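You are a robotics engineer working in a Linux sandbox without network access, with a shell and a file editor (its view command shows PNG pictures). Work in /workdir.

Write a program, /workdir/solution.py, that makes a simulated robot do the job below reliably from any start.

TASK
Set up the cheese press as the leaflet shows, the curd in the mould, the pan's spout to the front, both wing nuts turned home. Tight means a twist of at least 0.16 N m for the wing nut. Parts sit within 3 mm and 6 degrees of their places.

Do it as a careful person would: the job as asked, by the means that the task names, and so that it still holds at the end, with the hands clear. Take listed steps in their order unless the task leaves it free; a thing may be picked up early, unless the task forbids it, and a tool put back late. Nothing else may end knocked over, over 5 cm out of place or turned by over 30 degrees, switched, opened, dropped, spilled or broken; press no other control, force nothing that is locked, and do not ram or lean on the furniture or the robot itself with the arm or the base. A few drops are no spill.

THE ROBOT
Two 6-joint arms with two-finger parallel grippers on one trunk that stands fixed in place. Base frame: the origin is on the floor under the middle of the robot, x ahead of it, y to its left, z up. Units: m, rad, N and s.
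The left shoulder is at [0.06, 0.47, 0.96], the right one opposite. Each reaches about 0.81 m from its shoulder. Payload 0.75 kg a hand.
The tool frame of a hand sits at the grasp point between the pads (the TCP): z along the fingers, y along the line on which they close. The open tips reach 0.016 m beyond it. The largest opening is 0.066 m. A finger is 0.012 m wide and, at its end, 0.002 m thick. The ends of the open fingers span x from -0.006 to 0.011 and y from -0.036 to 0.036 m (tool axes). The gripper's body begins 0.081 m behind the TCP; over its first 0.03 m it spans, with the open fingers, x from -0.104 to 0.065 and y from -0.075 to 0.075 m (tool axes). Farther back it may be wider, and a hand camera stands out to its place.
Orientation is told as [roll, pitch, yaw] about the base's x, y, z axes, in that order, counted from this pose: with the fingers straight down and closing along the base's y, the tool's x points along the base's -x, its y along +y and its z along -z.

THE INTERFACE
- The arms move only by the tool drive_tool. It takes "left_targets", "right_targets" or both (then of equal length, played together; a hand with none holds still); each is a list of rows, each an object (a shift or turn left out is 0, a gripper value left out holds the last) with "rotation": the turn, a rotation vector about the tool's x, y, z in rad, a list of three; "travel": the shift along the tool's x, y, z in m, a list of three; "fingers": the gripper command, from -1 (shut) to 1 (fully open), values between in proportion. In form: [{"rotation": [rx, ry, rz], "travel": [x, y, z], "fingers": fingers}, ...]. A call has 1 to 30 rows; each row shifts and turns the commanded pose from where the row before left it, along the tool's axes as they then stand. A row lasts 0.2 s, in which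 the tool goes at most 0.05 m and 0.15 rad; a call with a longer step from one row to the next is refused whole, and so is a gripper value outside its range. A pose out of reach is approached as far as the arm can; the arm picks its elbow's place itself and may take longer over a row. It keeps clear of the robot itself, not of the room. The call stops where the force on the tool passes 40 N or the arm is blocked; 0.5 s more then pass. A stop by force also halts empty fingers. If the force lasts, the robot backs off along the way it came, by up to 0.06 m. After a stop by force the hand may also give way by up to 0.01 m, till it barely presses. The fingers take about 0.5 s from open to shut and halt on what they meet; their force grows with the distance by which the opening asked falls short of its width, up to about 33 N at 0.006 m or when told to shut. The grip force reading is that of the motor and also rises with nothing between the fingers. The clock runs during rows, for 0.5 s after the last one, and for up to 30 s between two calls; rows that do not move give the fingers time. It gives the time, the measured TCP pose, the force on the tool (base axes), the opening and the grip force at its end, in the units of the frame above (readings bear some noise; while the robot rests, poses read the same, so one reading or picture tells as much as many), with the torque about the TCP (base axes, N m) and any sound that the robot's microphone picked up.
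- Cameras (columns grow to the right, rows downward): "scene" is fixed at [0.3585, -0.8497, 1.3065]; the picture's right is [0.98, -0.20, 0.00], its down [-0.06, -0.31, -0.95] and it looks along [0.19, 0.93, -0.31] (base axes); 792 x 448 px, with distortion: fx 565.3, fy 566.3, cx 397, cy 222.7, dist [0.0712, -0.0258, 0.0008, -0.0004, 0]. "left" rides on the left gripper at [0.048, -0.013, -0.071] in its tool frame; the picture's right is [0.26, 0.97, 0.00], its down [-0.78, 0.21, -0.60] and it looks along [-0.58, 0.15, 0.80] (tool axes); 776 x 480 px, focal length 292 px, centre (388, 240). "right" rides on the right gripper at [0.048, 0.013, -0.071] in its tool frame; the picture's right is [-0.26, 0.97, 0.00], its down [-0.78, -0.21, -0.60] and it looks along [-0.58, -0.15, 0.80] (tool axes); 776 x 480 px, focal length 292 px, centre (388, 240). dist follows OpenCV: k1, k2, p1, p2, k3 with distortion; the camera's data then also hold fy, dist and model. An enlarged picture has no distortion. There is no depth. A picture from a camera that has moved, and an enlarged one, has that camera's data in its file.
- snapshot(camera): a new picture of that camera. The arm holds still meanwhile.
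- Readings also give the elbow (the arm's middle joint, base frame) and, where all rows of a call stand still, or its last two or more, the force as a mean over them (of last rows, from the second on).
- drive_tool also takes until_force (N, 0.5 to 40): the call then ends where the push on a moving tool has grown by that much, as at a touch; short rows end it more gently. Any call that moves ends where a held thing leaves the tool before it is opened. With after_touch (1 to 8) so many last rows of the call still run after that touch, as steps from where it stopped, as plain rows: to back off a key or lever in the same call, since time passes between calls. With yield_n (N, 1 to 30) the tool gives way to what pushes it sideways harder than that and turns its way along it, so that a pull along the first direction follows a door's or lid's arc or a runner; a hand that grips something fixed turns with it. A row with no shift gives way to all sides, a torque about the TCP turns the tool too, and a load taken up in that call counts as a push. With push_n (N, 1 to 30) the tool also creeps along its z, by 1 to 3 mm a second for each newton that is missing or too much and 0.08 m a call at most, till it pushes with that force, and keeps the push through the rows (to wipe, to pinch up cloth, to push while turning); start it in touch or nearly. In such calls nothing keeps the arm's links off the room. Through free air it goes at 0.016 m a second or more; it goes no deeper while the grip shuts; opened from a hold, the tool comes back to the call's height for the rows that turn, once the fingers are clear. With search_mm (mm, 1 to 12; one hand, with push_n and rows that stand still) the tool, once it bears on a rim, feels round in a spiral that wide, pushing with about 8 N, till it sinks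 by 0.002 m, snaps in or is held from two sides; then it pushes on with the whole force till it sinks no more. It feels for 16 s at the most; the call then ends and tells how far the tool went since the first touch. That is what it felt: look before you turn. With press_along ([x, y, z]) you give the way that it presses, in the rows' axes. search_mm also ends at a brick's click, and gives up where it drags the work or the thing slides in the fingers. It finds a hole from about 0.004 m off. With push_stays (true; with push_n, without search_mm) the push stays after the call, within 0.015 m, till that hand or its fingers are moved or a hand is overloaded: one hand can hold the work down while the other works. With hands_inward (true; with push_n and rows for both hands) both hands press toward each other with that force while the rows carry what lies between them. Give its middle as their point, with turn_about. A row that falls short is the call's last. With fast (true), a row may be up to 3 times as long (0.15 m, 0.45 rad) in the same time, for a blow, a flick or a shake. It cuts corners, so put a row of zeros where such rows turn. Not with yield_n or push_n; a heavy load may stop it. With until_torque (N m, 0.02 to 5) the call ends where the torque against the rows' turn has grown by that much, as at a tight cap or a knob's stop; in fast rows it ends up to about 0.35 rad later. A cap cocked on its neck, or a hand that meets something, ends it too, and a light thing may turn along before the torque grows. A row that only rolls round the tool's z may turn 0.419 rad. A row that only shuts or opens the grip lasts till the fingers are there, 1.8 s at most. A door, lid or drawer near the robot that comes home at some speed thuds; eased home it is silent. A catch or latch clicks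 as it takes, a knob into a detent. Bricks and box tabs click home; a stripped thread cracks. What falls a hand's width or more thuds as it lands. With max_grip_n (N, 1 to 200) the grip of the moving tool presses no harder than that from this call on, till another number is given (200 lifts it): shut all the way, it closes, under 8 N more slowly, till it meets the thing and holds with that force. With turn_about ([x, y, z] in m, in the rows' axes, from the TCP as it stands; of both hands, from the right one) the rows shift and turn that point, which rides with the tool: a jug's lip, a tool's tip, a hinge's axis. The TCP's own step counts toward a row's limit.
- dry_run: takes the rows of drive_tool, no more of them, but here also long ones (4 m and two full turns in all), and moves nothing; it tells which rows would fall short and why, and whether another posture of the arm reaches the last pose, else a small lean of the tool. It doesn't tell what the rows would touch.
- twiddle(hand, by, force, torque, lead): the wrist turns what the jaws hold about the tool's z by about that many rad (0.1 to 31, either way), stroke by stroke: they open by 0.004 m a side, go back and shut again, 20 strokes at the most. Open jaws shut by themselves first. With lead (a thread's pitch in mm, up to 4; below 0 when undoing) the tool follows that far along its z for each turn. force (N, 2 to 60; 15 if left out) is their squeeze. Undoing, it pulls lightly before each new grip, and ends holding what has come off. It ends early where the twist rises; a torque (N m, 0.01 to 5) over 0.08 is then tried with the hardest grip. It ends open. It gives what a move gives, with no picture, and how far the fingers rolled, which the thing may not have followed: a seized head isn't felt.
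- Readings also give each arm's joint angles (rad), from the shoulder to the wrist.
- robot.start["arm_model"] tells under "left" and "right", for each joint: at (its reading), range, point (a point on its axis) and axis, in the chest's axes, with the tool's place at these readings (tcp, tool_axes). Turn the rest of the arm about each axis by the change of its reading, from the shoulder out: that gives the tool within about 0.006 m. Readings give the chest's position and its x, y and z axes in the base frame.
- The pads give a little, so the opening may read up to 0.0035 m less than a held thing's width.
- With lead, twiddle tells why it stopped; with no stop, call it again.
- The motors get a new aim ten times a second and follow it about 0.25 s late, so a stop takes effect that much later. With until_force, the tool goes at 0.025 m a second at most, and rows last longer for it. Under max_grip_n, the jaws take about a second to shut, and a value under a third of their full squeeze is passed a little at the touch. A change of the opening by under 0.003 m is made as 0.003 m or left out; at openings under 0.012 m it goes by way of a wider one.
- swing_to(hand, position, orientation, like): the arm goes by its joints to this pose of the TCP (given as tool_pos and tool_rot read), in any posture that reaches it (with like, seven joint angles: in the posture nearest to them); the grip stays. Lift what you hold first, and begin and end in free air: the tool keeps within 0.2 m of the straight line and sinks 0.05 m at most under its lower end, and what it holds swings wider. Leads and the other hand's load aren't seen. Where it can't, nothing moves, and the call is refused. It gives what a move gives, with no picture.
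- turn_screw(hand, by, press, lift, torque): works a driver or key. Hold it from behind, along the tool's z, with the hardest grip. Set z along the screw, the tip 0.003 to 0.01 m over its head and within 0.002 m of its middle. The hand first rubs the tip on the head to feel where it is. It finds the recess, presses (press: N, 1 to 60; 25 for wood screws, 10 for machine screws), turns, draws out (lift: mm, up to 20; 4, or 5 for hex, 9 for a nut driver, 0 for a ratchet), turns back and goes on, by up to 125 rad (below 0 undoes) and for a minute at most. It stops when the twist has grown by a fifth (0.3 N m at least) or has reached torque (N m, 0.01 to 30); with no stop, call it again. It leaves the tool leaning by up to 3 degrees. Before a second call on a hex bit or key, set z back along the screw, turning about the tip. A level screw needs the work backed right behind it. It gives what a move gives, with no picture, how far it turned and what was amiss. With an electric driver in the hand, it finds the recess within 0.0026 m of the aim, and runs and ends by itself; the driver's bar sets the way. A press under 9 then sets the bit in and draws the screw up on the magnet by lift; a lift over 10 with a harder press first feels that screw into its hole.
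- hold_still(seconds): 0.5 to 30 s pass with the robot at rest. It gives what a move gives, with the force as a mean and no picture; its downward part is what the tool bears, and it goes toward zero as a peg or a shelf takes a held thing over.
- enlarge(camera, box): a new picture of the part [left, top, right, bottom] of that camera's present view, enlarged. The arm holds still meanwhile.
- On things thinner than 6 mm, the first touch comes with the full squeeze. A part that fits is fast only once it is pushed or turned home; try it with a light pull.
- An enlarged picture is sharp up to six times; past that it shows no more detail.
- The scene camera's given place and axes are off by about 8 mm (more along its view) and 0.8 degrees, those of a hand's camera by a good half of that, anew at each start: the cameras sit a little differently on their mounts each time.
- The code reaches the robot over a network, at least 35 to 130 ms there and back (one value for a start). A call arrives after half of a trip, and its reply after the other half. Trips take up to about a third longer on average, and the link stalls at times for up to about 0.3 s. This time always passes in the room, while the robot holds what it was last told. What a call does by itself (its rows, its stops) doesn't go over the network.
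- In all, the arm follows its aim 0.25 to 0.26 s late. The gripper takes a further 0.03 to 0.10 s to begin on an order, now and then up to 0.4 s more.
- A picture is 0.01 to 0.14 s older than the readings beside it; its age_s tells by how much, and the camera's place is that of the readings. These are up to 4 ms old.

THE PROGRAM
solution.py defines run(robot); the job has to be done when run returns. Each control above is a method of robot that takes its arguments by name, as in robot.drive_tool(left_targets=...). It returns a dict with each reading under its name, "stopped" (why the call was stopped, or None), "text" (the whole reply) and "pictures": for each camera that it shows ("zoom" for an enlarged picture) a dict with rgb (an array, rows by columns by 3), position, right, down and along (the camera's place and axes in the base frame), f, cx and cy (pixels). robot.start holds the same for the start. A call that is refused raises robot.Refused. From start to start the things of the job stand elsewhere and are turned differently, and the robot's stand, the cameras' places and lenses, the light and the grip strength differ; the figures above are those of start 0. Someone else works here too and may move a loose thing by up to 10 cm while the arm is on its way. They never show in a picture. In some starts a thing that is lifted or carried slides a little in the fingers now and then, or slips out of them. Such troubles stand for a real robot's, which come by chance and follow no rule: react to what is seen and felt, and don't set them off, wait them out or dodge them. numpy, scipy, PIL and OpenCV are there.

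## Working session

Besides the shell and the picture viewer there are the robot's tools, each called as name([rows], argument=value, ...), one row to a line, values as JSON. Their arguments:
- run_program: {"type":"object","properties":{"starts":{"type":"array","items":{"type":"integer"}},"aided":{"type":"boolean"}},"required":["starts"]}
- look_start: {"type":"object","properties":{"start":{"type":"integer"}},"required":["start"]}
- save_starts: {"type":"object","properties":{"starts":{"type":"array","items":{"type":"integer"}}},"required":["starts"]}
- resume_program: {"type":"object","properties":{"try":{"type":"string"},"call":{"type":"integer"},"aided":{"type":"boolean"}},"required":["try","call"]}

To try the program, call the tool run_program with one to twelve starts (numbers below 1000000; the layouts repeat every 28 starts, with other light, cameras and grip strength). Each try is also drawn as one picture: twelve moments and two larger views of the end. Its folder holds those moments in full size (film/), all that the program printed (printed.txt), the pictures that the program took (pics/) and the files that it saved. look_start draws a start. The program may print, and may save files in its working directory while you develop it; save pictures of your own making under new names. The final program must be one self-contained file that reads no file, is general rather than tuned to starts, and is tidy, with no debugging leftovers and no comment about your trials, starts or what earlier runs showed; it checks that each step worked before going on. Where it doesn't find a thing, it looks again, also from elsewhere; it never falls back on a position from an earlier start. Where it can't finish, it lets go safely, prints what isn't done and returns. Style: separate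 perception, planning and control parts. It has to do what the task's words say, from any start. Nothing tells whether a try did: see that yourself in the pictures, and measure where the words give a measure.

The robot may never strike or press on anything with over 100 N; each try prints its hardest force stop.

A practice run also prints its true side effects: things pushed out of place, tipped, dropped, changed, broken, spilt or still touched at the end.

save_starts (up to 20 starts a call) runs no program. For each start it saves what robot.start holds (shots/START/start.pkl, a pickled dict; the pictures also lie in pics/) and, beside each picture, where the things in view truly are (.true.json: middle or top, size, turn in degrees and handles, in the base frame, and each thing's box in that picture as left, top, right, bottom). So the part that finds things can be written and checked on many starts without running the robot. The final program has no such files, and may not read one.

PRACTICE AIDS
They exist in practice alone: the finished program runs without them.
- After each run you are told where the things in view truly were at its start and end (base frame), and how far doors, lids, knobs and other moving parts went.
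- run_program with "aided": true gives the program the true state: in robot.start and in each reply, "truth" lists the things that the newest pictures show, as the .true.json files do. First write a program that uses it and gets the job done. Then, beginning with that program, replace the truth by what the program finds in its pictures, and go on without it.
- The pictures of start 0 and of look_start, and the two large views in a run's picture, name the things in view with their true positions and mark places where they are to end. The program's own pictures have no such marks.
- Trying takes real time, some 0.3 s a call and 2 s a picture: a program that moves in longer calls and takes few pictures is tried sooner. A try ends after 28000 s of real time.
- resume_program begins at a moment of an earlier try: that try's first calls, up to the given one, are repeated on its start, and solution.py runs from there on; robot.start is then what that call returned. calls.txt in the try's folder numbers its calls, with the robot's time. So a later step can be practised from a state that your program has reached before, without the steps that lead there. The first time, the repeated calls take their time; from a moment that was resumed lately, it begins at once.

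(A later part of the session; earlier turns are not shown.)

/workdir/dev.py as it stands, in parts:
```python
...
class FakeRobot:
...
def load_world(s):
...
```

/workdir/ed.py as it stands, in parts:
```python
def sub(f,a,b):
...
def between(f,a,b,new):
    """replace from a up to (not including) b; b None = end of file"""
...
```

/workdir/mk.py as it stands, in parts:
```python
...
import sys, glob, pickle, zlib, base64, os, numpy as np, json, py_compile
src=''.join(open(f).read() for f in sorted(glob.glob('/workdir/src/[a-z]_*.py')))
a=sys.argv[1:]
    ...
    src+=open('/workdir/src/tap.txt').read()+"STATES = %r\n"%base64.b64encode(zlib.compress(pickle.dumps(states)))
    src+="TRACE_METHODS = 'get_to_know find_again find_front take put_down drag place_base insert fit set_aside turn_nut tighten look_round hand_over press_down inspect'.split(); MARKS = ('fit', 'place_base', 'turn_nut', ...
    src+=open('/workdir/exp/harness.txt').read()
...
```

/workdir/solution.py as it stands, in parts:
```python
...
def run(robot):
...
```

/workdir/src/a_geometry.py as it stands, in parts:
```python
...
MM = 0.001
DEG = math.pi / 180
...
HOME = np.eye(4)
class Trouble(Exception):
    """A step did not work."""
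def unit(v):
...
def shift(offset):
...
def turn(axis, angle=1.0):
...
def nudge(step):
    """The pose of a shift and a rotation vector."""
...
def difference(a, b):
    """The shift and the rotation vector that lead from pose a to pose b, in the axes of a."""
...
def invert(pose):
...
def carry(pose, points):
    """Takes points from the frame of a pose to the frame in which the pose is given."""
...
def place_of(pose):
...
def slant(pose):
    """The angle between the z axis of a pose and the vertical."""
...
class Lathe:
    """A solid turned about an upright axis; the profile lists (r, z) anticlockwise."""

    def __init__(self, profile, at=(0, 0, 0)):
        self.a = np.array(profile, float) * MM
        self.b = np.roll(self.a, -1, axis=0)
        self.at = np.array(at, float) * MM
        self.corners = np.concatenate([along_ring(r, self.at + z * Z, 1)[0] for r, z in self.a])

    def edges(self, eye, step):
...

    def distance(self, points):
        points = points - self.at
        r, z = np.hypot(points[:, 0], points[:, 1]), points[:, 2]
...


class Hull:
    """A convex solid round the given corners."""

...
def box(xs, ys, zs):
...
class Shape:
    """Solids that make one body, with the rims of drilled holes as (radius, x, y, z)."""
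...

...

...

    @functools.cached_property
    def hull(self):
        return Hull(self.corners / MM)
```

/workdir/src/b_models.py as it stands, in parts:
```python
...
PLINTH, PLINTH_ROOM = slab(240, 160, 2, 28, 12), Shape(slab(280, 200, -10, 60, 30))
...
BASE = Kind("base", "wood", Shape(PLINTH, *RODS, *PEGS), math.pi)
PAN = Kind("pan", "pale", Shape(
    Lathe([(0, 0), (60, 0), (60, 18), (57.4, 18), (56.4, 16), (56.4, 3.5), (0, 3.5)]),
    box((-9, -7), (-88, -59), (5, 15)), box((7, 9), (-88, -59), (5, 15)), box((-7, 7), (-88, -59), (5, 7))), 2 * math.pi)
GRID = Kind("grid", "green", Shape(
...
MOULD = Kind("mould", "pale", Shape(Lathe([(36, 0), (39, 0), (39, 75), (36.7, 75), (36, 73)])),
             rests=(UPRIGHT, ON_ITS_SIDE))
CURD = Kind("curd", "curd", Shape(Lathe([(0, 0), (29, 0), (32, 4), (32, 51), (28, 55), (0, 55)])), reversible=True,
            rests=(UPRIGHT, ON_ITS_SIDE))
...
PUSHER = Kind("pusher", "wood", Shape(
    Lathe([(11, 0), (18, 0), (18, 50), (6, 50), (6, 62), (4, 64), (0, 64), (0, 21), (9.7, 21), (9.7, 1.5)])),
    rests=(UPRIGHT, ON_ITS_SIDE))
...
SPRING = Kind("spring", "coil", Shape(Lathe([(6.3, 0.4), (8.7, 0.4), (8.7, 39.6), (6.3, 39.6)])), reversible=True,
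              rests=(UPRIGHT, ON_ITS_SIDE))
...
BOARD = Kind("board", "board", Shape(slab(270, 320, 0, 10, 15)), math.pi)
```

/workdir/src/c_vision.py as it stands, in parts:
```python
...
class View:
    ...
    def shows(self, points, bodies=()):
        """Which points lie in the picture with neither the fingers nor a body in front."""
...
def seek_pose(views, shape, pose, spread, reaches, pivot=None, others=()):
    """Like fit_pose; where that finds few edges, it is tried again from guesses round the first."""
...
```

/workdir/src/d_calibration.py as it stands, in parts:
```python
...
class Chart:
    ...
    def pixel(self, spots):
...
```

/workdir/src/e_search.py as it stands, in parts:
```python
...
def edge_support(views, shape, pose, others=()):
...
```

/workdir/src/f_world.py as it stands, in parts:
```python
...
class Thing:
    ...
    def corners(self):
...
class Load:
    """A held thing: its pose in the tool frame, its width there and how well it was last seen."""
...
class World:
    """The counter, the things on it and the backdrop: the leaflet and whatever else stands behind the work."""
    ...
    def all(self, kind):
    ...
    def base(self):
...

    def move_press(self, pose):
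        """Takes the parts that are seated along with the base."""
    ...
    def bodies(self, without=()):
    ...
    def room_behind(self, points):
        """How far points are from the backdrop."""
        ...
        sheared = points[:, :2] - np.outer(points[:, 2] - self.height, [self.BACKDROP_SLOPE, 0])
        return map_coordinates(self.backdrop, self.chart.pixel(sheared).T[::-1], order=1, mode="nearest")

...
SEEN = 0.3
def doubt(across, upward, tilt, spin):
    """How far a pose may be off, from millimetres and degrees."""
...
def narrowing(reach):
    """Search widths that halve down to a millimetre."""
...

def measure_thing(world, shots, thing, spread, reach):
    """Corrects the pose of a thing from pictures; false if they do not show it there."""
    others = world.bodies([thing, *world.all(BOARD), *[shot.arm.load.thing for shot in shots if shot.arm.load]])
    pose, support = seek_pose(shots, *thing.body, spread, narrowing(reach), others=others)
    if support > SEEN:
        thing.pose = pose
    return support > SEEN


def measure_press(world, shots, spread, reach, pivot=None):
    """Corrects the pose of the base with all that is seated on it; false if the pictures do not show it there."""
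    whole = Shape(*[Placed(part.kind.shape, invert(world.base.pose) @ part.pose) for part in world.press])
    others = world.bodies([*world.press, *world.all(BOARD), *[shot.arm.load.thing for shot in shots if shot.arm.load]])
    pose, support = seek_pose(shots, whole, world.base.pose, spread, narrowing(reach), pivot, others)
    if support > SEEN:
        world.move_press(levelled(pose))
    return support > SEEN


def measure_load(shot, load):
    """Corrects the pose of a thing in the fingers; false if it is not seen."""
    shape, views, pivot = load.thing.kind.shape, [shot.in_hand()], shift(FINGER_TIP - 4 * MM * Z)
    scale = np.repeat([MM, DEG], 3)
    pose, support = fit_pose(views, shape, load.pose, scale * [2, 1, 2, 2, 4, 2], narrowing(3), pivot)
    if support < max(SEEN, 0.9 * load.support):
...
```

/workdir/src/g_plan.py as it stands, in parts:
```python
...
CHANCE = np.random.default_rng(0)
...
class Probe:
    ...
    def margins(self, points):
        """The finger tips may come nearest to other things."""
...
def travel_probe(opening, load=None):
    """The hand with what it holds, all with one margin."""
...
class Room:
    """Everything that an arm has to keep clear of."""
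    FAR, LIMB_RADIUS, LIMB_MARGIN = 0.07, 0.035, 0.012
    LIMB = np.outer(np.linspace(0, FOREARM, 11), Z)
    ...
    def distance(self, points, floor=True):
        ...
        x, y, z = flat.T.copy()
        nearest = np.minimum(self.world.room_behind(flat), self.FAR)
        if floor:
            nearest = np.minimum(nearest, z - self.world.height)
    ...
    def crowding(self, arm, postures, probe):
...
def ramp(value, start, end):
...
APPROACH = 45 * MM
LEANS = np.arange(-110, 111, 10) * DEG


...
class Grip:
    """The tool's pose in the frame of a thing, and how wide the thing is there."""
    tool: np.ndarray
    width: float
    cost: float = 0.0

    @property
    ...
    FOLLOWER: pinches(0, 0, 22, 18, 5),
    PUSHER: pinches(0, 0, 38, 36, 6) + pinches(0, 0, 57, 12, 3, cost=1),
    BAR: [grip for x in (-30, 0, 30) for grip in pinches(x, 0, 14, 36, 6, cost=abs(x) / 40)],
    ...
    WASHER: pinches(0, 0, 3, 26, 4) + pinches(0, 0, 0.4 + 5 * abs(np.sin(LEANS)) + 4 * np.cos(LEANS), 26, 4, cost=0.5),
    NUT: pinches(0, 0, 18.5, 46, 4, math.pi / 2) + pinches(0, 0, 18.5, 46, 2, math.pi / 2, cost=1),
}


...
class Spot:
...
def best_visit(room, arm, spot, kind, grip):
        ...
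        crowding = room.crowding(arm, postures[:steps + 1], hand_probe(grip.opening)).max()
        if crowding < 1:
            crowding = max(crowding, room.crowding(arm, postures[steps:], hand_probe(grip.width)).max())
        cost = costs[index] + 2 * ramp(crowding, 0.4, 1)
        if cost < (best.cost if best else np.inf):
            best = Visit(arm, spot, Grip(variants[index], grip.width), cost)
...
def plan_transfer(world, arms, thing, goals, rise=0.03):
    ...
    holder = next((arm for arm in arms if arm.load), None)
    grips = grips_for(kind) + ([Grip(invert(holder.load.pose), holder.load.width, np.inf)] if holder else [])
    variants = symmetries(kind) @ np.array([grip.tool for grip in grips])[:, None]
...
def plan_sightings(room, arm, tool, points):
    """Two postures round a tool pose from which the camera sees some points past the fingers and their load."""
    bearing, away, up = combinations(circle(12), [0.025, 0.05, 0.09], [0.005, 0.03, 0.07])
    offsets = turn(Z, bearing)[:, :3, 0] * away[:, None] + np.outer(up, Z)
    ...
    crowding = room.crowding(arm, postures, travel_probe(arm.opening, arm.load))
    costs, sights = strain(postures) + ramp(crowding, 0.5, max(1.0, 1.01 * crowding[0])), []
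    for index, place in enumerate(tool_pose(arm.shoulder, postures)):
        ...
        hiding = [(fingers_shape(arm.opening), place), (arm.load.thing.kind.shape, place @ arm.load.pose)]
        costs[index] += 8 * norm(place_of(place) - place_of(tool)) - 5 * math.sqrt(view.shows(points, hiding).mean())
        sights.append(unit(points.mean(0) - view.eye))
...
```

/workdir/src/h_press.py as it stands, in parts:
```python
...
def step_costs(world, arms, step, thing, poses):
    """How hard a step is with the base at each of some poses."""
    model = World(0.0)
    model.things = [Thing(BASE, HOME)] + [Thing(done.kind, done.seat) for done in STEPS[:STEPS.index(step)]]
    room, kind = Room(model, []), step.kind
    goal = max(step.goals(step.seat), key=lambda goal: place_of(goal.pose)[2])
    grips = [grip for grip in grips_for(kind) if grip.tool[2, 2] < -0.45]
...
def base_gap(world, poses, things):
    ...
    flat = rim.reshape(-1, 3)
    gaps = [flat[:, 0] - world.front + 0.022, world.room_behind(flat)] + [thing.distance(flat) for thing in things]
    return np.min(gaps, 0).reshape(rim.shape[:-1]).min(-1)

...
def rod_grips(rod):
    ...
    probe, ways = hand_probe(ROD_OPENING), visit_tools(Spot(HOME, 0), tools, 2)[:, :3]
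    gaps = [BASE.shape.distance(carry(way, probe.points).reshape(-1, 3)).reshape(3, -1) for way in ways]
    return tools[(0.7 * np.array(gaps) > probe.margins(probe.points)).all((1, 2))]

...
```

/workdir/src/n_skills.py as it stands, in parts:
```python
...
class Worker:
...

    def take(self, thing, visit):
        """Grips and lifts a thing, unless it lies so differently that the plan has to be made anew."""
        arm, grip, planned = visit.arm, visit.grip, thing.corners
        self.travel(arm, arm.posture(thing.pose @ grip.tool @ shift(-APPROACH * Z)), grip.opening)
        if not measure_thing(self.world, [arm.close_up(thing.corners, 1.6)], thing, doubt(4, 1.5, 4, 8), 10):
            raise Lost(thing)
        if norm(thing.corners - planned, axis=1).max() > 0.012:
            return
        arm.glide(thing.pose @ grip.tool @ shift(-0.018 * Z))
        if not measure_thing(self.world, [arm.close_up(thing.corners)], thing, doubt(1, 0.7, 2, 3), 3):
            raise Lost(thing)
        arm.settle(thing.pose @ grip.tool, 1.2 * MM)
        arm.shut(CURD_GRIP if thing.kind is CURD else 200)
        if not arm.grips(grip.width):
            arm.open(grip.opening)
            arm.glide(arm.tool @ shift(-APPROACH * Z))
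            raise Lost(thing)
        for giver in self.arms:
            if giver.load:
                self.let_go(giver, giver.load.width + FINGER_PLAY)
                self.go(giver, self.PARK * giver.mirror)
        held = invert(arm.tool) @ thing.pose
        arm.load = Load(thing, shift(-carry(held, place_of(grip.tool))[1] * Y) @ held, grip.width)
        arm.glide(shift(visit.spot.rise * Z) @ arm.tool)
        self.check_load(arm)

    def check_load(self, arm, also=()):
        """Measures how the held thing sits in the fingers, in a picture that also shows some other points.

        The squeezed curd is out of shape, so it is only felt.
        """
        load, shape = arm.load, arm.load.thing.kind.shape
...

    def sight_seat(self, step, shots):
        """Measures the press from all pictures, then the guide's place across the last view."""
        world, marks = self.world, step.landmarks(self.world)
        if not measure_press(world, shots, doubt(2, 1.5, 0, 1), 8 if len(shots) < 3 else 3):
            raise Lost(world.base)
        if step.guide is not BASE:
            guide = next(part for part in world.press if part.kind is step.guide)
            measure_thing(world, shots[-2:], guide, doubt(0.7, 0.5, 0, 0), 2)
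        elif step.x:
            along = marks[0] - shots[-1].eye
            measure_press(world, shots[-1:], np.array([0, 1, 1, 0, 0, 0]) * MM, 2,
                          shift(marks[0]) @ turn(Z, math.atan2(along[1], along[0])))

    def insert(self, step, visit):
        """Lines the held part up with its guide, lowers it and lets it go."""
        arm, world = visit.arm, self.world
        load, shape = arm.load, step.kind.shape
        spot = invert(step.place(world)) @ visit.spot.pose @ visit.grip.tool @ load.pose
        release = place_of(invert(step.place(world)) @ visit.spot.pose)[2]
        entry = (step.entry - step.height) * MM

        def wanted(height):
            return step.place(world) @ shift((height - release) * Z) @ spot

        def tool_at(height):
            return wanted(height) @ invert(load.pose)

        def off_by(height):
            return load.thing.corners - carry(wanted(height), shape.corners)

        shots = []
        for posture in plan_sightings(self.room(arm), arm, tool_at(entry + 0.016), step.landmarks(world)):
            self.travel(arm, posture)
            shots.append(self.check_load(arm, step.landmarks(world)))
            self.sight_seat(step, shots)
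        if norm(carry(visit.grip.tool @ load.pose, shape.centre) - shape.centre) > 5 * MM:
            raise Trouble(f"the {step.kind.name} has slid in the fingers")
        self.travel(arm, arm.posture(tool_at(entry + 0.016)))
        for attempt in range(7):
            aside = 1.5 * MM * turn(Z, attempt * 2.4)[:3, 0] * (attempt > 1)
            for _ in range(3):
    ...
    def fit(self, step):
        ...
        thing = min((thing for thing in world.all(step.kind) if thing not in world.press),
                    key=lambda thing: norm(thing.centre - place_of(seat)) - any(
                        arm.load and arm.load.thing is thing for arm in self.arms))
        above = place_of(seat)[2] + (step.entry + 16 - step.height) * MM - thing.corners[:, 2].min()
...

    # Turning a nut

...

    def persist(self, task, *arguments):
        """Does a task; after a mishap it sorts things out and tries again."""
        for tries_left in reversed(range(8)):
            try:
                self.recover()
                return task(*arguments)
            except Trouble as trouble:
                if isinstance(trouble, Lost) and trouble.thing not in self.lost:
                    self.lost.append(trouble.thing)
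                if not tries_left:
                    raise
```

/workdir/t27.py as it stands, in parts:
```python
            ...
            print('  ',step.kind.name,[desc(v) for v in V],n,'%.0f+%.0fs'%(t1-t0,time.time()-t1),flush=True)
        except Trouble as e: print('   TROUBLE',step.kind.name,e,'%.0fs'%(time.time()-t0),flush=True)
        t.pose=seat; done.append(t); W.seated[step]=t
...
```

View /tmp/a.jpg

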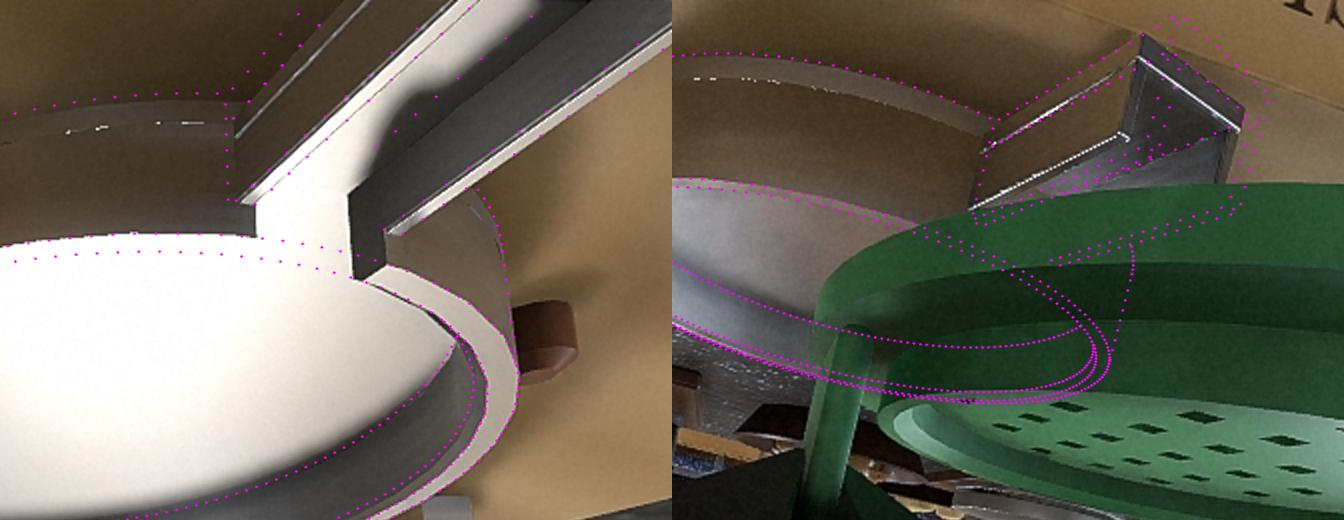

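```bash
cd /workdir && cat > /tmp/e2.py <<'E'
import sys; sys.path.insert(0,'/workdir')
from ed import *
sub('src/b_models.py',"box((-9, -7), (-88, -59), (5, 15)), box((7, 9), (-88, -59), (5, 15)), box((-7, 7), (-88, -59), (5, 7))), 2 * math.pi)",
 "box((-9, -7), (-88, -59), (1.5, 14.4)), box((7, 9), (-88, -59), (1.5, 14.4)), box((-7, 7), (-88, -59), (1.5, 4))),\n    2 * math.pi)")
G='src/g_plan.py'
sub(G,"LEANS = np.arange(-110, 111, 10) * DEG\n","LEANS, BACKHANDED = np.arange(-110, 111, 10) * DEG, np.array([-150, -135, -120, 120, 135, 150]) * DEG\n")
sub(G,"    PUSHER: pinches(0, 0, 38, 36, 6) + pinches(0, 0, 57, 12, 3, cost=1),","    PUSHER: pinches(0, 0, 38, 36, 6) + pinches(0, 0, 57, 12, 3, cost=1) + pinches(0, 0, 28, 36, 6, leans=BACKHANDED),")
sub(G,"pinches(0, 0, 18.5, 46, 2, math.pi / 2, cost=1),\n","pinches(0, 0, 18.5, 46, 2, math.pi / 2, cost=1)\n    + pinches(0, 0, 18.5, 46, 4, math.pi / 2, BACKHANDED),\n")
sub(G,'''    """The tool's pose in the frame of a thing, and how wide the thing is there."""
    tool: np.ndarray
    width: float
    cost: float = 0.0
''','''    """The tool's pose in the frame of a thing, how wide the thing is there, and how tight a place it may be used in."""
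    tool: np.ndarray
    width: float
    cost: float = 0.0
    crowding: float = 1.0
''')
sub(G,"        if crowding < 1:\n            crowding = max(","        if crowding < grip.crowding:\n            crowding = max(")
sub(G,"2 * ramp(crowding, 0.4, 1)\n        if cost <","2 * ramp(crowding, 0.4, grip.crowding)\n        if cost <")
sub(G,"holder.load.width, np.inf)]","holder.load.width, np.inf, 1.5)]")
sub(G,"[0.025, 0.05, 0.09], [0.005, 0.03, 0.07])","[0.025, 0.05, 0.09, 0.16], [0.005, 0.03, 0.07])")
sub(G,"ramp(crowding, 0.5, max(1.0, 1.01 * crowding[0])), []","2 * ramp(crowding, 0.45, max(0.9, 1.01 * crowding[0])), []")
sub(G,"- 5 * math.sqrt(view.shows(points, hiding).mean())","- 6 * math.sqrt(view.shows(points, hiding).mean())")
F='src/f_world.py'
between(F,'def measure_thing(','def measure_press(','''def measure_thing(world, shots, thing, spread, reach):
    """Corrects the pose of a thing from pictures; false if they do not show it there.

    The pan's heading hangs on its shiny spout alone, so it is left to measure_heading.
    """
    others = world.bodies([thing, *world.all(BOARD), *[shot.arm.load.thing for shot in shots if shot.arm.load]])
    middle = shift(carry(thing.pose, thing.kind.shape.centre * Z))
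    spread = spread * [1, 1, 1, 1, 1, thing.kind is not PAN]
    pose, support = seek_pose(shots, *thing.body, spread, narrowing(reach), middle, others)
    if support > SEEN:
        thing.pose = pose
    return support > SEEN


def measure_heading(shots, thing, others):
    """Turns a round thing about its axis until its spout or tab lies where the pictures show it."""
    feature = Shape(*thing.kind.shape.solids[1:])
    turned = thing.pose @ turn(Z, np.arange(-30, 30.1, 0.75) * DEG)
    scores = [edge_support(shots, feature, pose, [(thing.kind.shape, pose), *others]) for pose in turned]
    thing.pose = turned[np.convolve(scores, [1, 2, 1], "same").argmax()]


''')
sub(F,"scale * [2, 1, 2, 2, 4, 2], narrowing(3), pivot)","scale * [2, 1, 2, 2, 4, 2], narrowing(3), pivot)")
N='src/n_skills.py'
between(N,'    def take(self','    def check_load(','''    def take(self, thing, visit):
        """Grips and lifts a thing, unless it lies so differently that the plan has to be made anew."""
        arm, grip, planned = visit.arm, visit.grip, thing.corners
        squared = HOME if visit.spot.giver else invert(thing.pose) @ visit.spot.pose

        def tool(back=0.0):
            return thing.pose @ squared @ grip.tool @ shift(-back * Z)

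        self.travel(arm, arm.posture(tool(APPROACH)), grip.opening)
        if not measure_thing(self.world, [arm.close_up(thing.corners, 1.6)], thing, doubt(4, 1.5, 4, 8), 10):
            raise Lost(thing)
        if norm(thing.corners - planned, axis=1).max() > 0.012:
            return
        arm.glide(tool(0.018))
        if not measure_thing(self.world, [arm.close_up(thing.corners)], thing, doubt(1, 0.7, 2, 3), 3):
            raise Lost(thing)
        arm.settle(tool(), 1.2 * MM)
        arm.shut(CURD_GRIP if thing.kind is CURD else 200)
        if not arm.grips(grip.width):
            self.let_go(arm, grip.opening)
            raise Lost(thing)
        held = invert(arm.tool) @ thing.pose @ squared
        arm.load = Load(thing, shift(-carry(held, place_of(grip.tool))[1] * Y) @ held, grip.width)
        for giver in self.arms:
            if giver.load and giver is not arm:
                self.let_go(giver, giver.load.width + FINGER_PLAY)
                self.go(giver, self.PARK * giver.mirror)
        arm.glide(shift(visit.spot.rise * Z) @ arm.tool)
        self.check_load(arm)

''')
between(N,'    def sight_seat(','    # Turning a nut','''    def sight_seat(self, step, shots):
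        """Measures the press from all pictures that show it, then the guide's place across the last view."""
        world, marks = self.world, step.landmarks(self.world)
        shots = [shot for shot in shots if shot.shows(marks).mean() > 0.3]
        if shots and not measure_press(world, shots, doubt(1.5, 0.7, 0, 0.8), 6 if len(shots) < 3 else 3):
            raise Lost(world.base)
        if shots and step.guide is not BASE:
            measure_thing(world, shots[-2:], world.part(step.guide), doubt(0.7, 0.5, 0, 0), 2)
        elif shots and step.x:
            along = marks[0] - shots[-1].eye
            measure_press(world, shots[-1:], np.array([0, 1, 0.7, 0, 0, 0]) * MM, 2,
                          shift(marks[0]) @ turn(Z, math.atan2(along[1], along[0])))

    def insert(self, step, visit):
        """Lines the held part up with its guide, lowers it and lets it go."""
        arm, world = visit.arm, self.world
        load, shape = arm.load, step.kind.shape
        spot = invert(step.place(world)) @ visit.spot.pose @ visit.grip.tool @ load.pose
        release = place_of(invert(step.place(world)) @ visit.spot.pose)[2]
        entry = (step.entry - step.height) * MM

        def wanted(height):
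            return step.place(world) @ shift((height - release) * Z) @ spot

        def tool_at(height):
            return wanted(height) @ invert(load.pose)

        def off_by(height):
            return load.thing.corners - carry(wanted(height), shape.corners)

        def line_up(aside):
            for _ in range(3):
                arm.settle(shift(aside) @ tool_at(entry + 4 * MM))
                self.sight_seat(step, [*shots, self.check_load(arm, step.landmarks(world))])
                if norm((off_by(entry) - aside).mean(0)[:2]) < 0.9 * MM:
                    break

        def sinks(height, aside, speed):
            arm.glide(shift(aside) @ tool_at(height if height > MM else -0.5 * MM), speed)
            self.check_load(arm)
            return off_by(height)[:, 2].max() < 3.5 * MM

        shots = []
        for posture in plan_sightings(self.room(arm), arm, tool_at(entry + 0.016), step.landmarks(world)):
            self.travel(arm, posture)
            shots.append(self.check_load(arm, step.landmarks(world)))
            self.sight_seat(step, shots)
        if norm(carry(visit.grip.tool @ load.pose, shape.centre) - shape.centre) > 5 * MM:
            raise Trouble(f"the {step.kind.name} has slid in the fingers")
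        self.travel(arm, arm.posture(tool_at(entry + 0.016)))
        trial = entry - 10 * MM if entry - release > 16 * MM else release
        for attempt, bearing in enumerate(CHANCE.uniform(0, 2 * math.pi) + 2 * math.pi / 3 * np.arange(5)):
            aside = 1.5 * MM * turn(Z, bearing)[:3, 0] * (attempt > 1)
            line_up(aside)
            if sinks(trial, aside, 0.02) and (trial == release or sinks(release, 0 * aside, 0.04)):
                break
            arm.glide(tool_at(entry + 8 * MM), 0.04)
        else:
            arm.glide(tool_at(entry + 0.016))
            raise Trouble(f"the {step.kind.name} does not go in")
        load.thing.pose = wanted(0)
        self.let_go(arm, visit.grip.opening)
        self.check_seat(step, load.thing, arm.close_up(load.thing.corners, 1.5))

    def check_seat(self, step, thing, shot):
        seat = thing.pose
        if not measure_thing(self.world, [shot], thing, doubt(2, 1.5, 2, 3), 5):
            raise Lost(thing)
        off = difference(seat, thing.pose)
        if norm(off[:2]) > (8 if thing.kind is CURD else 4) * MM or abs(off[2]) > 4.5 * MM or norm(off[3:5]) > 5 * DEG:
            raise Trouble(f"the {step.kind.name} does not sit right")
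        thing.pose = seat @ nudge(off * [1, 1, 0, 0, 0, 1])
        self.world.seated[step] = thing

    def look_into_press(self, thing):
        """Measures the press and one of its parts from above."""
        world = self.world
        shot = self.look_at(np.r_[thing.corners, carry(world.base.pose, PLINTH.corners * 0.7)], Z, 0.24)
        if not measure_press(world, [shot], doubt(2, 0.7, 0, 1), 6):
            raise Lost(world.base)
        measure_thing(world, [shot], thing, doubt(1.5, 0, 0, 0), 4)
        return shot

    def check_spout(self, step):
        world, pan = self.world, self.world.seated[step]
        measure_heading([self.look_into_press(pan)], pan, [world.base.body])
        if abs(difference(world.base.pose, pan.pose)[5]) > 3.5 * DEG:
            del world.seated[step]
            raise Trouble("the spout does not point to the front")

    def centre_curd(self):
        """Pushes the curd to the middle with the mould, which has a little play."""
        world = self.world
        curd, mould = world.part(CURD), world.part(MOULD)
        for _ in range(3):
            measure_thing(world, [self.look_into_press(curd)], mould, doubt(1, 0, 0, 0), 3)
            off = (place_of(curd.pose) - [place_of(world.base.pose), place_of(mould.pose)]) * [1, 1, 0]
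            if norm(off, axis=1).max() < 2.2 * MM:
                return
            visit = plan_transfer(world, self.arms, mould, [Spot(mould.pose, 0, final=True)], 0)[0]
            arm = visit.arm
            self.take(mould, visit)
            if arm.load:
                centred = shift((place_of(world.base.pose) - place_of(mould.pose)) * [1, 1, 0]) @ arm.tool
                arm.glide(shift(-6 * MM * unit(off.sum(0))) @ centred, 0.02)
                arm.settle(centred)
                curd.pose = shift(-0.6 * off[0]) @ curd.pose
                mould.pose = world.base.pose @ STEPS[2].seat
                self.let_go(arm, visit.grip.opening)

    def fit(self, step):
        world, seat = self.world, step.place(self.world)
        if step not in world.seated:
            thing = min((thing for thing in world.all(step.kind) if thing not in world.press),
                        key=lambda thing: norm(thing.centre - place_of(seat)) - any(
                            arm.load and arm.load.thing is thing for arm in self.arms))
            above = place_of(seat)[2] + (step.entry + 16 - step.height) * MM - thing.corners[:, 2].min()
            on_guide = norm((thing.centre - carry(seat, step.kind.shape.centre))[:2]) < 0.02
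            self.insert(step, self.bring(thing, step.goals(seat), max(0.03, above * on_guide)))
        if step.kind is PAN:
            self.check_spout(step)
        elif step.kind is CURD:
            self.centre_curd()

''')
sub(N,"""key=lambda thing: norm(thing.centre - place_of(seat)) - any(
                            arm.load and arm.load.thing is thing for arm in self.arms))""","""key=lambda thing: norm(thing.centre - place_of(seat)) - any(
                            arm.load and arm.load.thing is thing for arm in self.arms))""")
between(N,'    def persist(',None,'''    def persist(self, task, *arguments):
        """Does a task; after a mishap it sorts things out and tries again, as long as there is hope."""
        patience = 12
        while True:
            try:
                self.recover()
                return task(*arguments)
            except Trouble as trouble:
                if isinstance(trouble, Lost) and trouble.thing not in self.lost:
                    self.lost.append(trouble.thing)
                patience -= 2 if isinstance(trouble, (Lost, Stopped)) else 3
                if patience <= 0:
                    raise
''')
sub(F,'''    def move_press(self''','''    def part(self, kind):
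        return next(part for part in self.press if part.kind is kind)

    def move_press(self''')
sub('mk.py',"hand_over press_down inspect","hand_over press_down inspect centre_curd check_spout")
E
python3 /tmp/e2.py; python3 t31.py 14; cat > t38.py <<'E'
import cProfile,pstats,sys
sys.argv=['t27.py','3']
cProfile.run(compile(open('t27.py').read(),'t27','exec'),'/tmp/prof')
pstats.Stats('/tmp/prof').sort_stats('cumtime').print_stats(32)
E
python3 t38.py | cut -c1-150 | grep -v '^$' | sed 's#/workdir/src/##; s#/usr/.*-packages/##'
```

```text
14 ['grid[0.68 0.11] t0 [3.5 3.7 3.9]', 'bar[ 0.63 -0.41] t0 [inf 1.9]', 'pusher[ 0.7  -0.19] t89 [inf 3.3 inf]']
== 3 base [ 0.51 -0.04] -90 -> [ 0.39 -0.02] -75 cost 0.0 front 0.28 7s
  drags ['l100', 'r60', 'l30'] left 2 13s
   pan ['l l-40 c0.7', 'l l-40 c0.4'] [2, 2] 1+6s
   grid ['l l-9 c0.1', 'l l-9@(51,37) c0.2', 'l l30@(51,37) c0.0', 'l l30 c0.8 d5'] [3, 2, 2, 1] 6+2s
   mould ['l l40 c0.0', 'l l40 c0.0'] [4, 3] 0+2s
   curd ['l l-50 c0.0', 'l l-50 c0.5 d40'] [3, 4] 4+4s
   follower ['l l49 c0.1', 'l l50 c0.4'] [4, 2] 0+2s
   pusher ['r l30 c0.0', 'r l30 c0.7'] [2, 1] 0+1s
   bar ['r l50 c0.8', 'r l50 c1.3 d30'] [4, 2] 0+2s
   TROUBLE spring no free way for the right arm 3s
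   TROUBLE spring no free way for the right arm 3s
   washer ['r l50 c0.6', 'r l50 c0.8'] [4, 2] 1+1s
   washer ['r l40 c0.3', 'r l40 c0.0'] [3, 1] 0+1s
   nut ['r l-29 c0.1', 'r l60 c0.0'] [3, 1] 0+1s
   nut ['r l-1 c0.5', 'r l90 c0.2'] [2, 1] 0+1s
   strokes left 45.0 260.0 0.0
   strokes right 55.0 0.0 0.0
Fri Dec 25 10:45:43 2026    /tmp/prof
         9007708 function calls (8991323 primitive calls) in 61.585 seconds
   Ordered by: cumulative time
   List reduced from 2630 to 32 due to restriction <32>
   ncalls  tottime  percall  cumtime  percall filename:lineno(function)
    471/1    0.016    0.000   61.598   61.598 {built-in method builtins.exec}
        1    0.008    0.008   61.597   61.597 t27:1(<module>)
       63    0.865    0.014   30.694    0.487 g_plan.py:104(cheapest_route)
     6223    0.565    0.000   29.922    0.005 g_plan.py:74(crowding)
     8485    4.047    0.000   28.367    0.003 g_plan.py:61(distance)
       49    0.055    0.001   25.358    0.518 g_plan.py:147(plan_path)
    55092   18.543    0.000   21.378    0.000 a_geometry.py:220(distance)
     2915    0.088    0.000   19.936    0.007 g_plan.py:168(true_cost)
     9434    0.105    0.000   17.127    0.002 a_geometry.py:324(distance)
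    62264    0.139    0.000   14.645    0.000 a_geometry.py:299(distance)
       13    0.003    0.000   13.073    1.006 g_plan.py:380(plan_transfer)
        3    0.014    0.005   12.982    4.327 h_press.py:186(plan_pull)
       14    0.022    0.002    9.667    0.691 g_plan.py:394(solve)
      802    0.006    0.000    9.063    0.011 g_plan.py:413(true_cost)
      751    0.004    0.000    9.057    0.012 g_plan.py:398(<lambda>)
      751    0.064    0.000    9.053    0.012 g_plan.py:310(best_visit)
        7    0.007    0.001    8.360    1.194 h_press.py:116(base_gap)
    72329    7.700    0.000    8.315    0.000 a_geometry.py:271(distance)
       92    0.002    0.000    8.125    0.088 f_world.py:22(distance)
        1    0.001    0.001    7.456    7.456 h_press.py:130(plan_workplace)
       13    0.091    0.007    6.067    0.467 h_press.py:89(step_costs)
        2    0.018    0.009    5.383    2.692 h_press.py:157(rod_grips)
   239983    5.107    0.000    5.107    0.000 {method 'reduce' of 'numpy.ufunc' objects}
     8492    0.667    0.000    4.987    0.001 f_world.py:85(room_behind)
    95994    3.610    0.000    3.916    0.000 a_geometry.py:84(carry)
        1    0.183    0.183    3.382    3.382 g_plan.py:338(stagings)
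    10893    0.540    0.000    3.343    0.000 a_geometry.py:131(link_poses)
        2    0.056    0.028    3.059    1.530 f_world.py:74(ground)
    72676    1.688    0.000    2.874    0.000 a_geometry.py:57(turn)
   119742    0.111    0.000    2.687    0.000 {method 'max' of 'numpy.ndarray' objects}
     6231    2.580    0.000    2.580    0.000 {built-in method scipy.ndimage._nd_image.geometric_transform}
```

```bash
cd /workdir && cat > /tmp/e3.py <<'E'
import sys; sys.path.insert(0,'/workdir')
from ed import *
between('src/a_geometry.py','''    def distance(self, points):
        points = points - self.at''','class Hull:','''    @functools.cached_property
    def table(self):
        """Signed distances from the profile, by radius and height."""
        inside = np.zeros(np.int32((self.a.max(0) - self.table_start + 0.03) / self.CELL), np.uint8)
        cv2.fillPoly(inside, [np.int32(np.rint((self.a - self.table_start)[:, ::-1] / self.CELL))], 1)
        return np.float32(distance_transform_edt(1 - inside) - distance_transform_edt(inside)) * self.CELL

    def distance(self, points):
        x, y, z = (points - self.at).T
        row, column = np.sqrt(x * x + y * y) / self.CELL, (z - self.table_start[1]) / self.CELL
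        i, j = np.minimum(row, len(self.table) - 1), column.clip(0, self.table.shape[1] - 1)
        return self.table[np.int32(i + 0.5), np.int32(j + 0.5)] + np.sqrt((row - i) ** 2 + (column - j) ** 2) * self.CELL


''')
sub('src/a_geometry.py','''anticlockwise."""

    def __init__(self, profile, at=(0, 0, 0)):
        self.a = np.array(profile, float) * MM
        self.b = np.roll(self.a, -1, axis=0)
''','''anticlockwise."""
    CELL = 0.25 * MM

    def __init__(self, profile, at=(0, 0, 0)):
        self.a = np.array(profile, float) * MM
        self.b = np.roll(self.a, -1, axis=0)
        self.table_start = np.array([0, self.a[:, 1].min() - 0.03])
''')
sub('src/g_plan.py',"        nearest = np.minimum(self.world.room_behind(flat), self.FAR)\n","        nearest = np.minimum(self.world.room_behind(flat), self.FAR)\n")
sub('src/g_plan.py',"FAR, LIMB_RADIUS, LIMB_MARGIN = 0.07,","FAR, LIMB_RADIUS, LIMB_MARGIN = 0.055,")
sub('src/f_world.py',"self.chart.pixel(sheared).T[::-1], order=1,","self.chart.pixel(sheared).T[::-1], order=0,")
sub('src/h_press.py',"    gaps = [flat[:, 0] - world.front + 0.022, world.room_behind(flat)] + [thing.distance(flat) for thing in things]\n",
"""    things = [thing for thing in things if norm(thing.centre - place_of(world.base.pose)) < thing.kind.shape.radius + 0.3]
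    gaps = [flat[:, 0] - world.front + 0.022, world.room_behind(flat)] + [thing.distance(flat) for thing in things]
""")
sub('src/h_press.py',"""    gaps = [BASE.shape.distance(carry(way, probe.points).reshape(-1, 3)).reshape(3, -1) for way in ways]
    return tools[(0.7 * np.array(gaps) > probe.margins(probe.points)).all((1, 2))]""","""    model = World(0.0)
    model.things = [Thing(BASE, HOME)]
    gaps = Room(model, []).distance(carry(ways, probe.points))
    return tools[(0.7 * gaps > probe.margins(probe.points)).all((1, 2))]""")
sub('t27.py',"        except Trouble as e: print('   TROUBLE',step.kind.name,e,","        except Trouble as e: print('   TROUBLE',step.kind.name,e,locals().get('i'),[desc(v) for v in V],")
E
python3 /tmp/e3.py; cat > t39.py <<'E'
exec(open('dev.py').read())
W=load_world(3); rb=FakeRobot(3); arms=[Arm(rb,k) for k in ('right','left')]; PARK=np.array([-0.2,-0.8,1.85,0,1.8,0])
for a in arms: a.reading=PARK*a.mirror
W.base.pose=shift([.39,-.02,place_of(W.base.pose)[2]])@turn(Z,-75*DEG)
for st in STEPS[:7]: t=W.all(st.kind)[0]; t.pose=W.base.pose@st.seat; W.seated[st]=t
t=W.all(SPRING)[0]; st=STEPS[7]; V=plan_transfer(W,arms,t,st.goals(st.place(W))); room=Room(W,arms,[t])
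for v in V:
    a=v.arm; T=v.spot.pose@v.grip.tool; ld=Load(t,invert(v.grip.tool),v.grip.width); p=travel_probe(v.grip.width,ld)
    print(v.cost,v.spot.rise,t.centre,slant(t.pose),room.crowding(a,a.posture(shift(v.spot.rise*Z)@T),p),Room(W,arms).crowding(a,a.posture(T@shift(-APPROACH*Z)),travel_probe(v.grip.opening)))
    d=room.distance(carry(shift(v.spot.rise*Z)@T,p.points)); print(d.min(),p.points[d.argmin()]*1e3)
E
python3 t39.py
```

```text
0.44064078600688317 0.03 [ 0.58 -0.23  0.95] 0.011935096459036638 0.6521739130434784 0.7097601546842406
0.026076809620810597 [ 28.  -75.  -95.5]
0.4449120475692656 0.0795 [ 0.58 -0.23  0.95] 0.011935096459036638 0.9083096055632944 0.6537784340673491
0.016817031428217888 [31.76 -4.45 22.04]
```

```bash
cd /workdir && wc -l src/*.py && cat t27.py && cat mk.py && free -m
```

```text
   334 src/a_geometry.py
   101 src/b_models.py
   176 src/c_vision.py
   146 src/d_calibration.py
    86 src/e_search.py
   233 src/f_world.py
   448 src/g_plan.py
   213 src/h_press.py
   109 src/kin0.py
   161 src/m_control.py
   458 src/n_skills.py
    12 src/z_job.py
  2477 total
import os; os.environ['OMP_NUM_THREADS']='1'; os.environ['OPENBLAS_NUM_THREADS']='1'
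exec(open('dev.py').read()); cv2.setNumThreads(1)
PARK=np.array([-0.2,-0.8,1.85,0,1.8,0])
def desc(v):
    T=v.spot.pose@v.grip.tool
    return '%s l%d%s c%.1f'%(v.arm.side[0],math.copysign(180-slant(T)/DEG,-T[2,0]),'' if v.spot.final or v is V[0] else '@(%d,%d)'%tuple(place_of(v.spot.pose)[:2]*100),v.cost)+(' AIR' if v.spot.giver else '')+(' d%d'%(v.spot.cost*15) if v.spot.final and v.spot.cost else '')
for s in map(int,sys.argv[1:]):
    W=load_world(s); rb=FakeRobot(s); arms=[Arm(rb,k) for k in ('right','left')]; t0=time.time()
    for a in arms: a.reading=PARK*a.mirror
    base=W.all(BASE)[0]
    tb=[t for t in all_truth(s) if t['name']=='press base'][0]; base.pose=shift(place_of(base.pose))@turn(Z,heading(base.pose)+(0 if abs(wrap(heading(base.pose)-tb['yaw']*DEG))<1.5 else math.pi))
    goal,c=plan_workplace(W,arms),0
    print('==',s,'base',place_of(base.pose)[:2],int(heading(base.pose)/DEG),'->',place_of(goal)[:2],int(heading(goal)/DEG),'cost %.1f'%c,'front %.2f'%W.front,'%.0fs'%(time.time()-t0),flush=True)
    sweep=swept_by_base(base.pose,goal)
    try:
      if misplacement(base.pose,goal)>.01:
        for t in W.things:
            if t.kind not in (BASE,BOARD) and min(Placed(*b).distance(t.corners).min() for b in sweep)<0:
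                t0=time.time(); G=stagings(W,t,sweep)
                for g in G: g.final=True
                V=plan_transfer(W,arms,t,G); t.pose=V[-1].spot.pose; print('  clear',t.kind.name,[desc(v) for v in V],'%.0fs'%(time.time()-t0))
        t0=time.time(); o=[]
        for i in range(10):
            if misplacement(base.pose,goal)<.01: break
            r=plan_pull(W,arms,goal)
            if not r: break
            base.pose=dragged(base.pose,r.rod,r.travel[None])[0,-1]; o.append('%s%d'%(r.arm.side[0],norm(r.travel)*1e3))
        print('  drags',o,'left %.0f'%(misplacement(base.pose,goal)*1e3),'%.0fs'%(time.time()-t0))
    except Trouble as e: print('  TROUBLE',e)
    done=[]
    for step in STEPS:
        t0=time.time(); t=[t for t in W.all(step.kind) if t not in done][0]; seat=base.pose@step.seat
        try:
            V=plan_transfer(W,arms,t,step.goals(seat)); t1=time.time(); n=[]
            for i,v in enumerate(V):
                a=v.arm; T=v.spot.pose@v.grip.tool
                for o in arms:
                    if o is not a and abs(o.q-PARK*o.mirror).max()>.03: plan_path(Room(W,arms),o,PARK*o.mirror); o.reading=PARK*o.mirror
                if i%2==0:
                    a.opening=v.grip.opening; P=plan_path(Room(W,arms),a,a.posture(T@shift(-APPROACH*Z)))
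                    a.reading=a.posture(shift(v.spot.rise*Z)@T)
                else:
                    a.opening=v.grip.width; a.load=Load(t,invert(v.grip.tool),v.grip.width); goal=shift(v.spot.rise*Z)@T
                    try:
                        if v.spot.final:
                            for q in plan_sightings(Room(W,arms,[t]),a,goal,step.landmarks(W)): plan_path(Room(W,arms,[t]),a,q); a.reading=q
                        P=plan_path(Room(W,arms,[t]),a,a.posture(goal))
                    finally: a.load=None
                    a.opening=v.grip.opening; a.reading=a.posture(T@shift(-APPROACH*Z)); t.pose=v.spot.pose
                n.append(len(P))
            print('  ',step.kind.name,[desc(v) for v in V],n,'%.0f+%.0fs'%(t1-t0,time.time()-t1),flush=True)
        except Trouble as e: print('   TROUBLE',step.kind.name,e,locals().get('i'),[desc(v) for v in V],'%.0fs'%(time.time()-t0),flush=True)
        t.pose=seat; done.append(t); W.seated[step]=t
    for t in done[-2:]:
        try:
            a,l,b=plan_strokes(Room(W,arms,[t]),arms,t.pose); print('   strokes',a.side,l/DEG,b/DEG,'%.1f'%stroke_strains(a,t.pose,Room(W,arms,[t])).min())
        except Trouble as e: print('   TROUBLE',e)
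"""mk.py final | full | exp/x.py s1 s2 ... | exp/x.py RUN:call"""
import sys, glob, pickle, zlib, base64, os, numpy as np, json, py_compile
src=''.join(open(f).read() for f in sorted(glob.glob('/workdir/src/[a-z]_*.py')))
a=sys.argv[1:]
if a[0]!='final':
    states={}
    if len(a)>1 and ':' in a[1]:
        r,c=a[1].split(':'); states=dict(resume=pickle.load(open(f'/workdir/runs/{r}/state_{c}.pkl','rb')),call=int(c))
    else:
        for s in map(int,a[1:]):
            run=('010' if s<6 else '013' if s<17 else '019')+'_start%d'%s
            h,things,fx,bd,fr,sd=pickle.load(open('/workdir/old/w%d.pkl'%s,'rb')); c=pickle.load(open(f'/workdir/runs/{run}/cal.pkl','rb'))[1]
            key=tuple(pickle.load(open(f'/workdir/shots/{s}/start.pkl','rb'))['pictures']['scene']['position'])
            states[key]=dict(cal=[c['right'],c['left']],h=h,things=things,fx=fx,front=fr,side=sd,bd=np.packbits(bd<0),seated=[])
    src+=open('/workdir/src/tap.txt').read()+"STATES = %r\n"%base64.b64encode(zlib.compress(pickle.dumps(states)))
    src+="TRACE_METHODS = 'get_to_know find_again find_front take put_down drag place_base insert fit set_aside turn_nut tighten look_round hand_over press_down inspect centre_curd check_spout'.split(); MARKS = ('fit', 'place_base', 'turn_nut', 'find_front', 'inspect')\n"
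    src+=open('/workdir/exp/harness.txt').read()
    if a[0]!='full': src+=open(a[0]).read()
open('/workdir/solution.py','w').write(src); py_compile.compile('/workdir/solution.py',doraise=True); print(src.count('\n'),'lines')
               total        used        free      shared  buff/cache   available
Mem:            3984         331        3329          13         545        3652
Swap:              0           0           0
```

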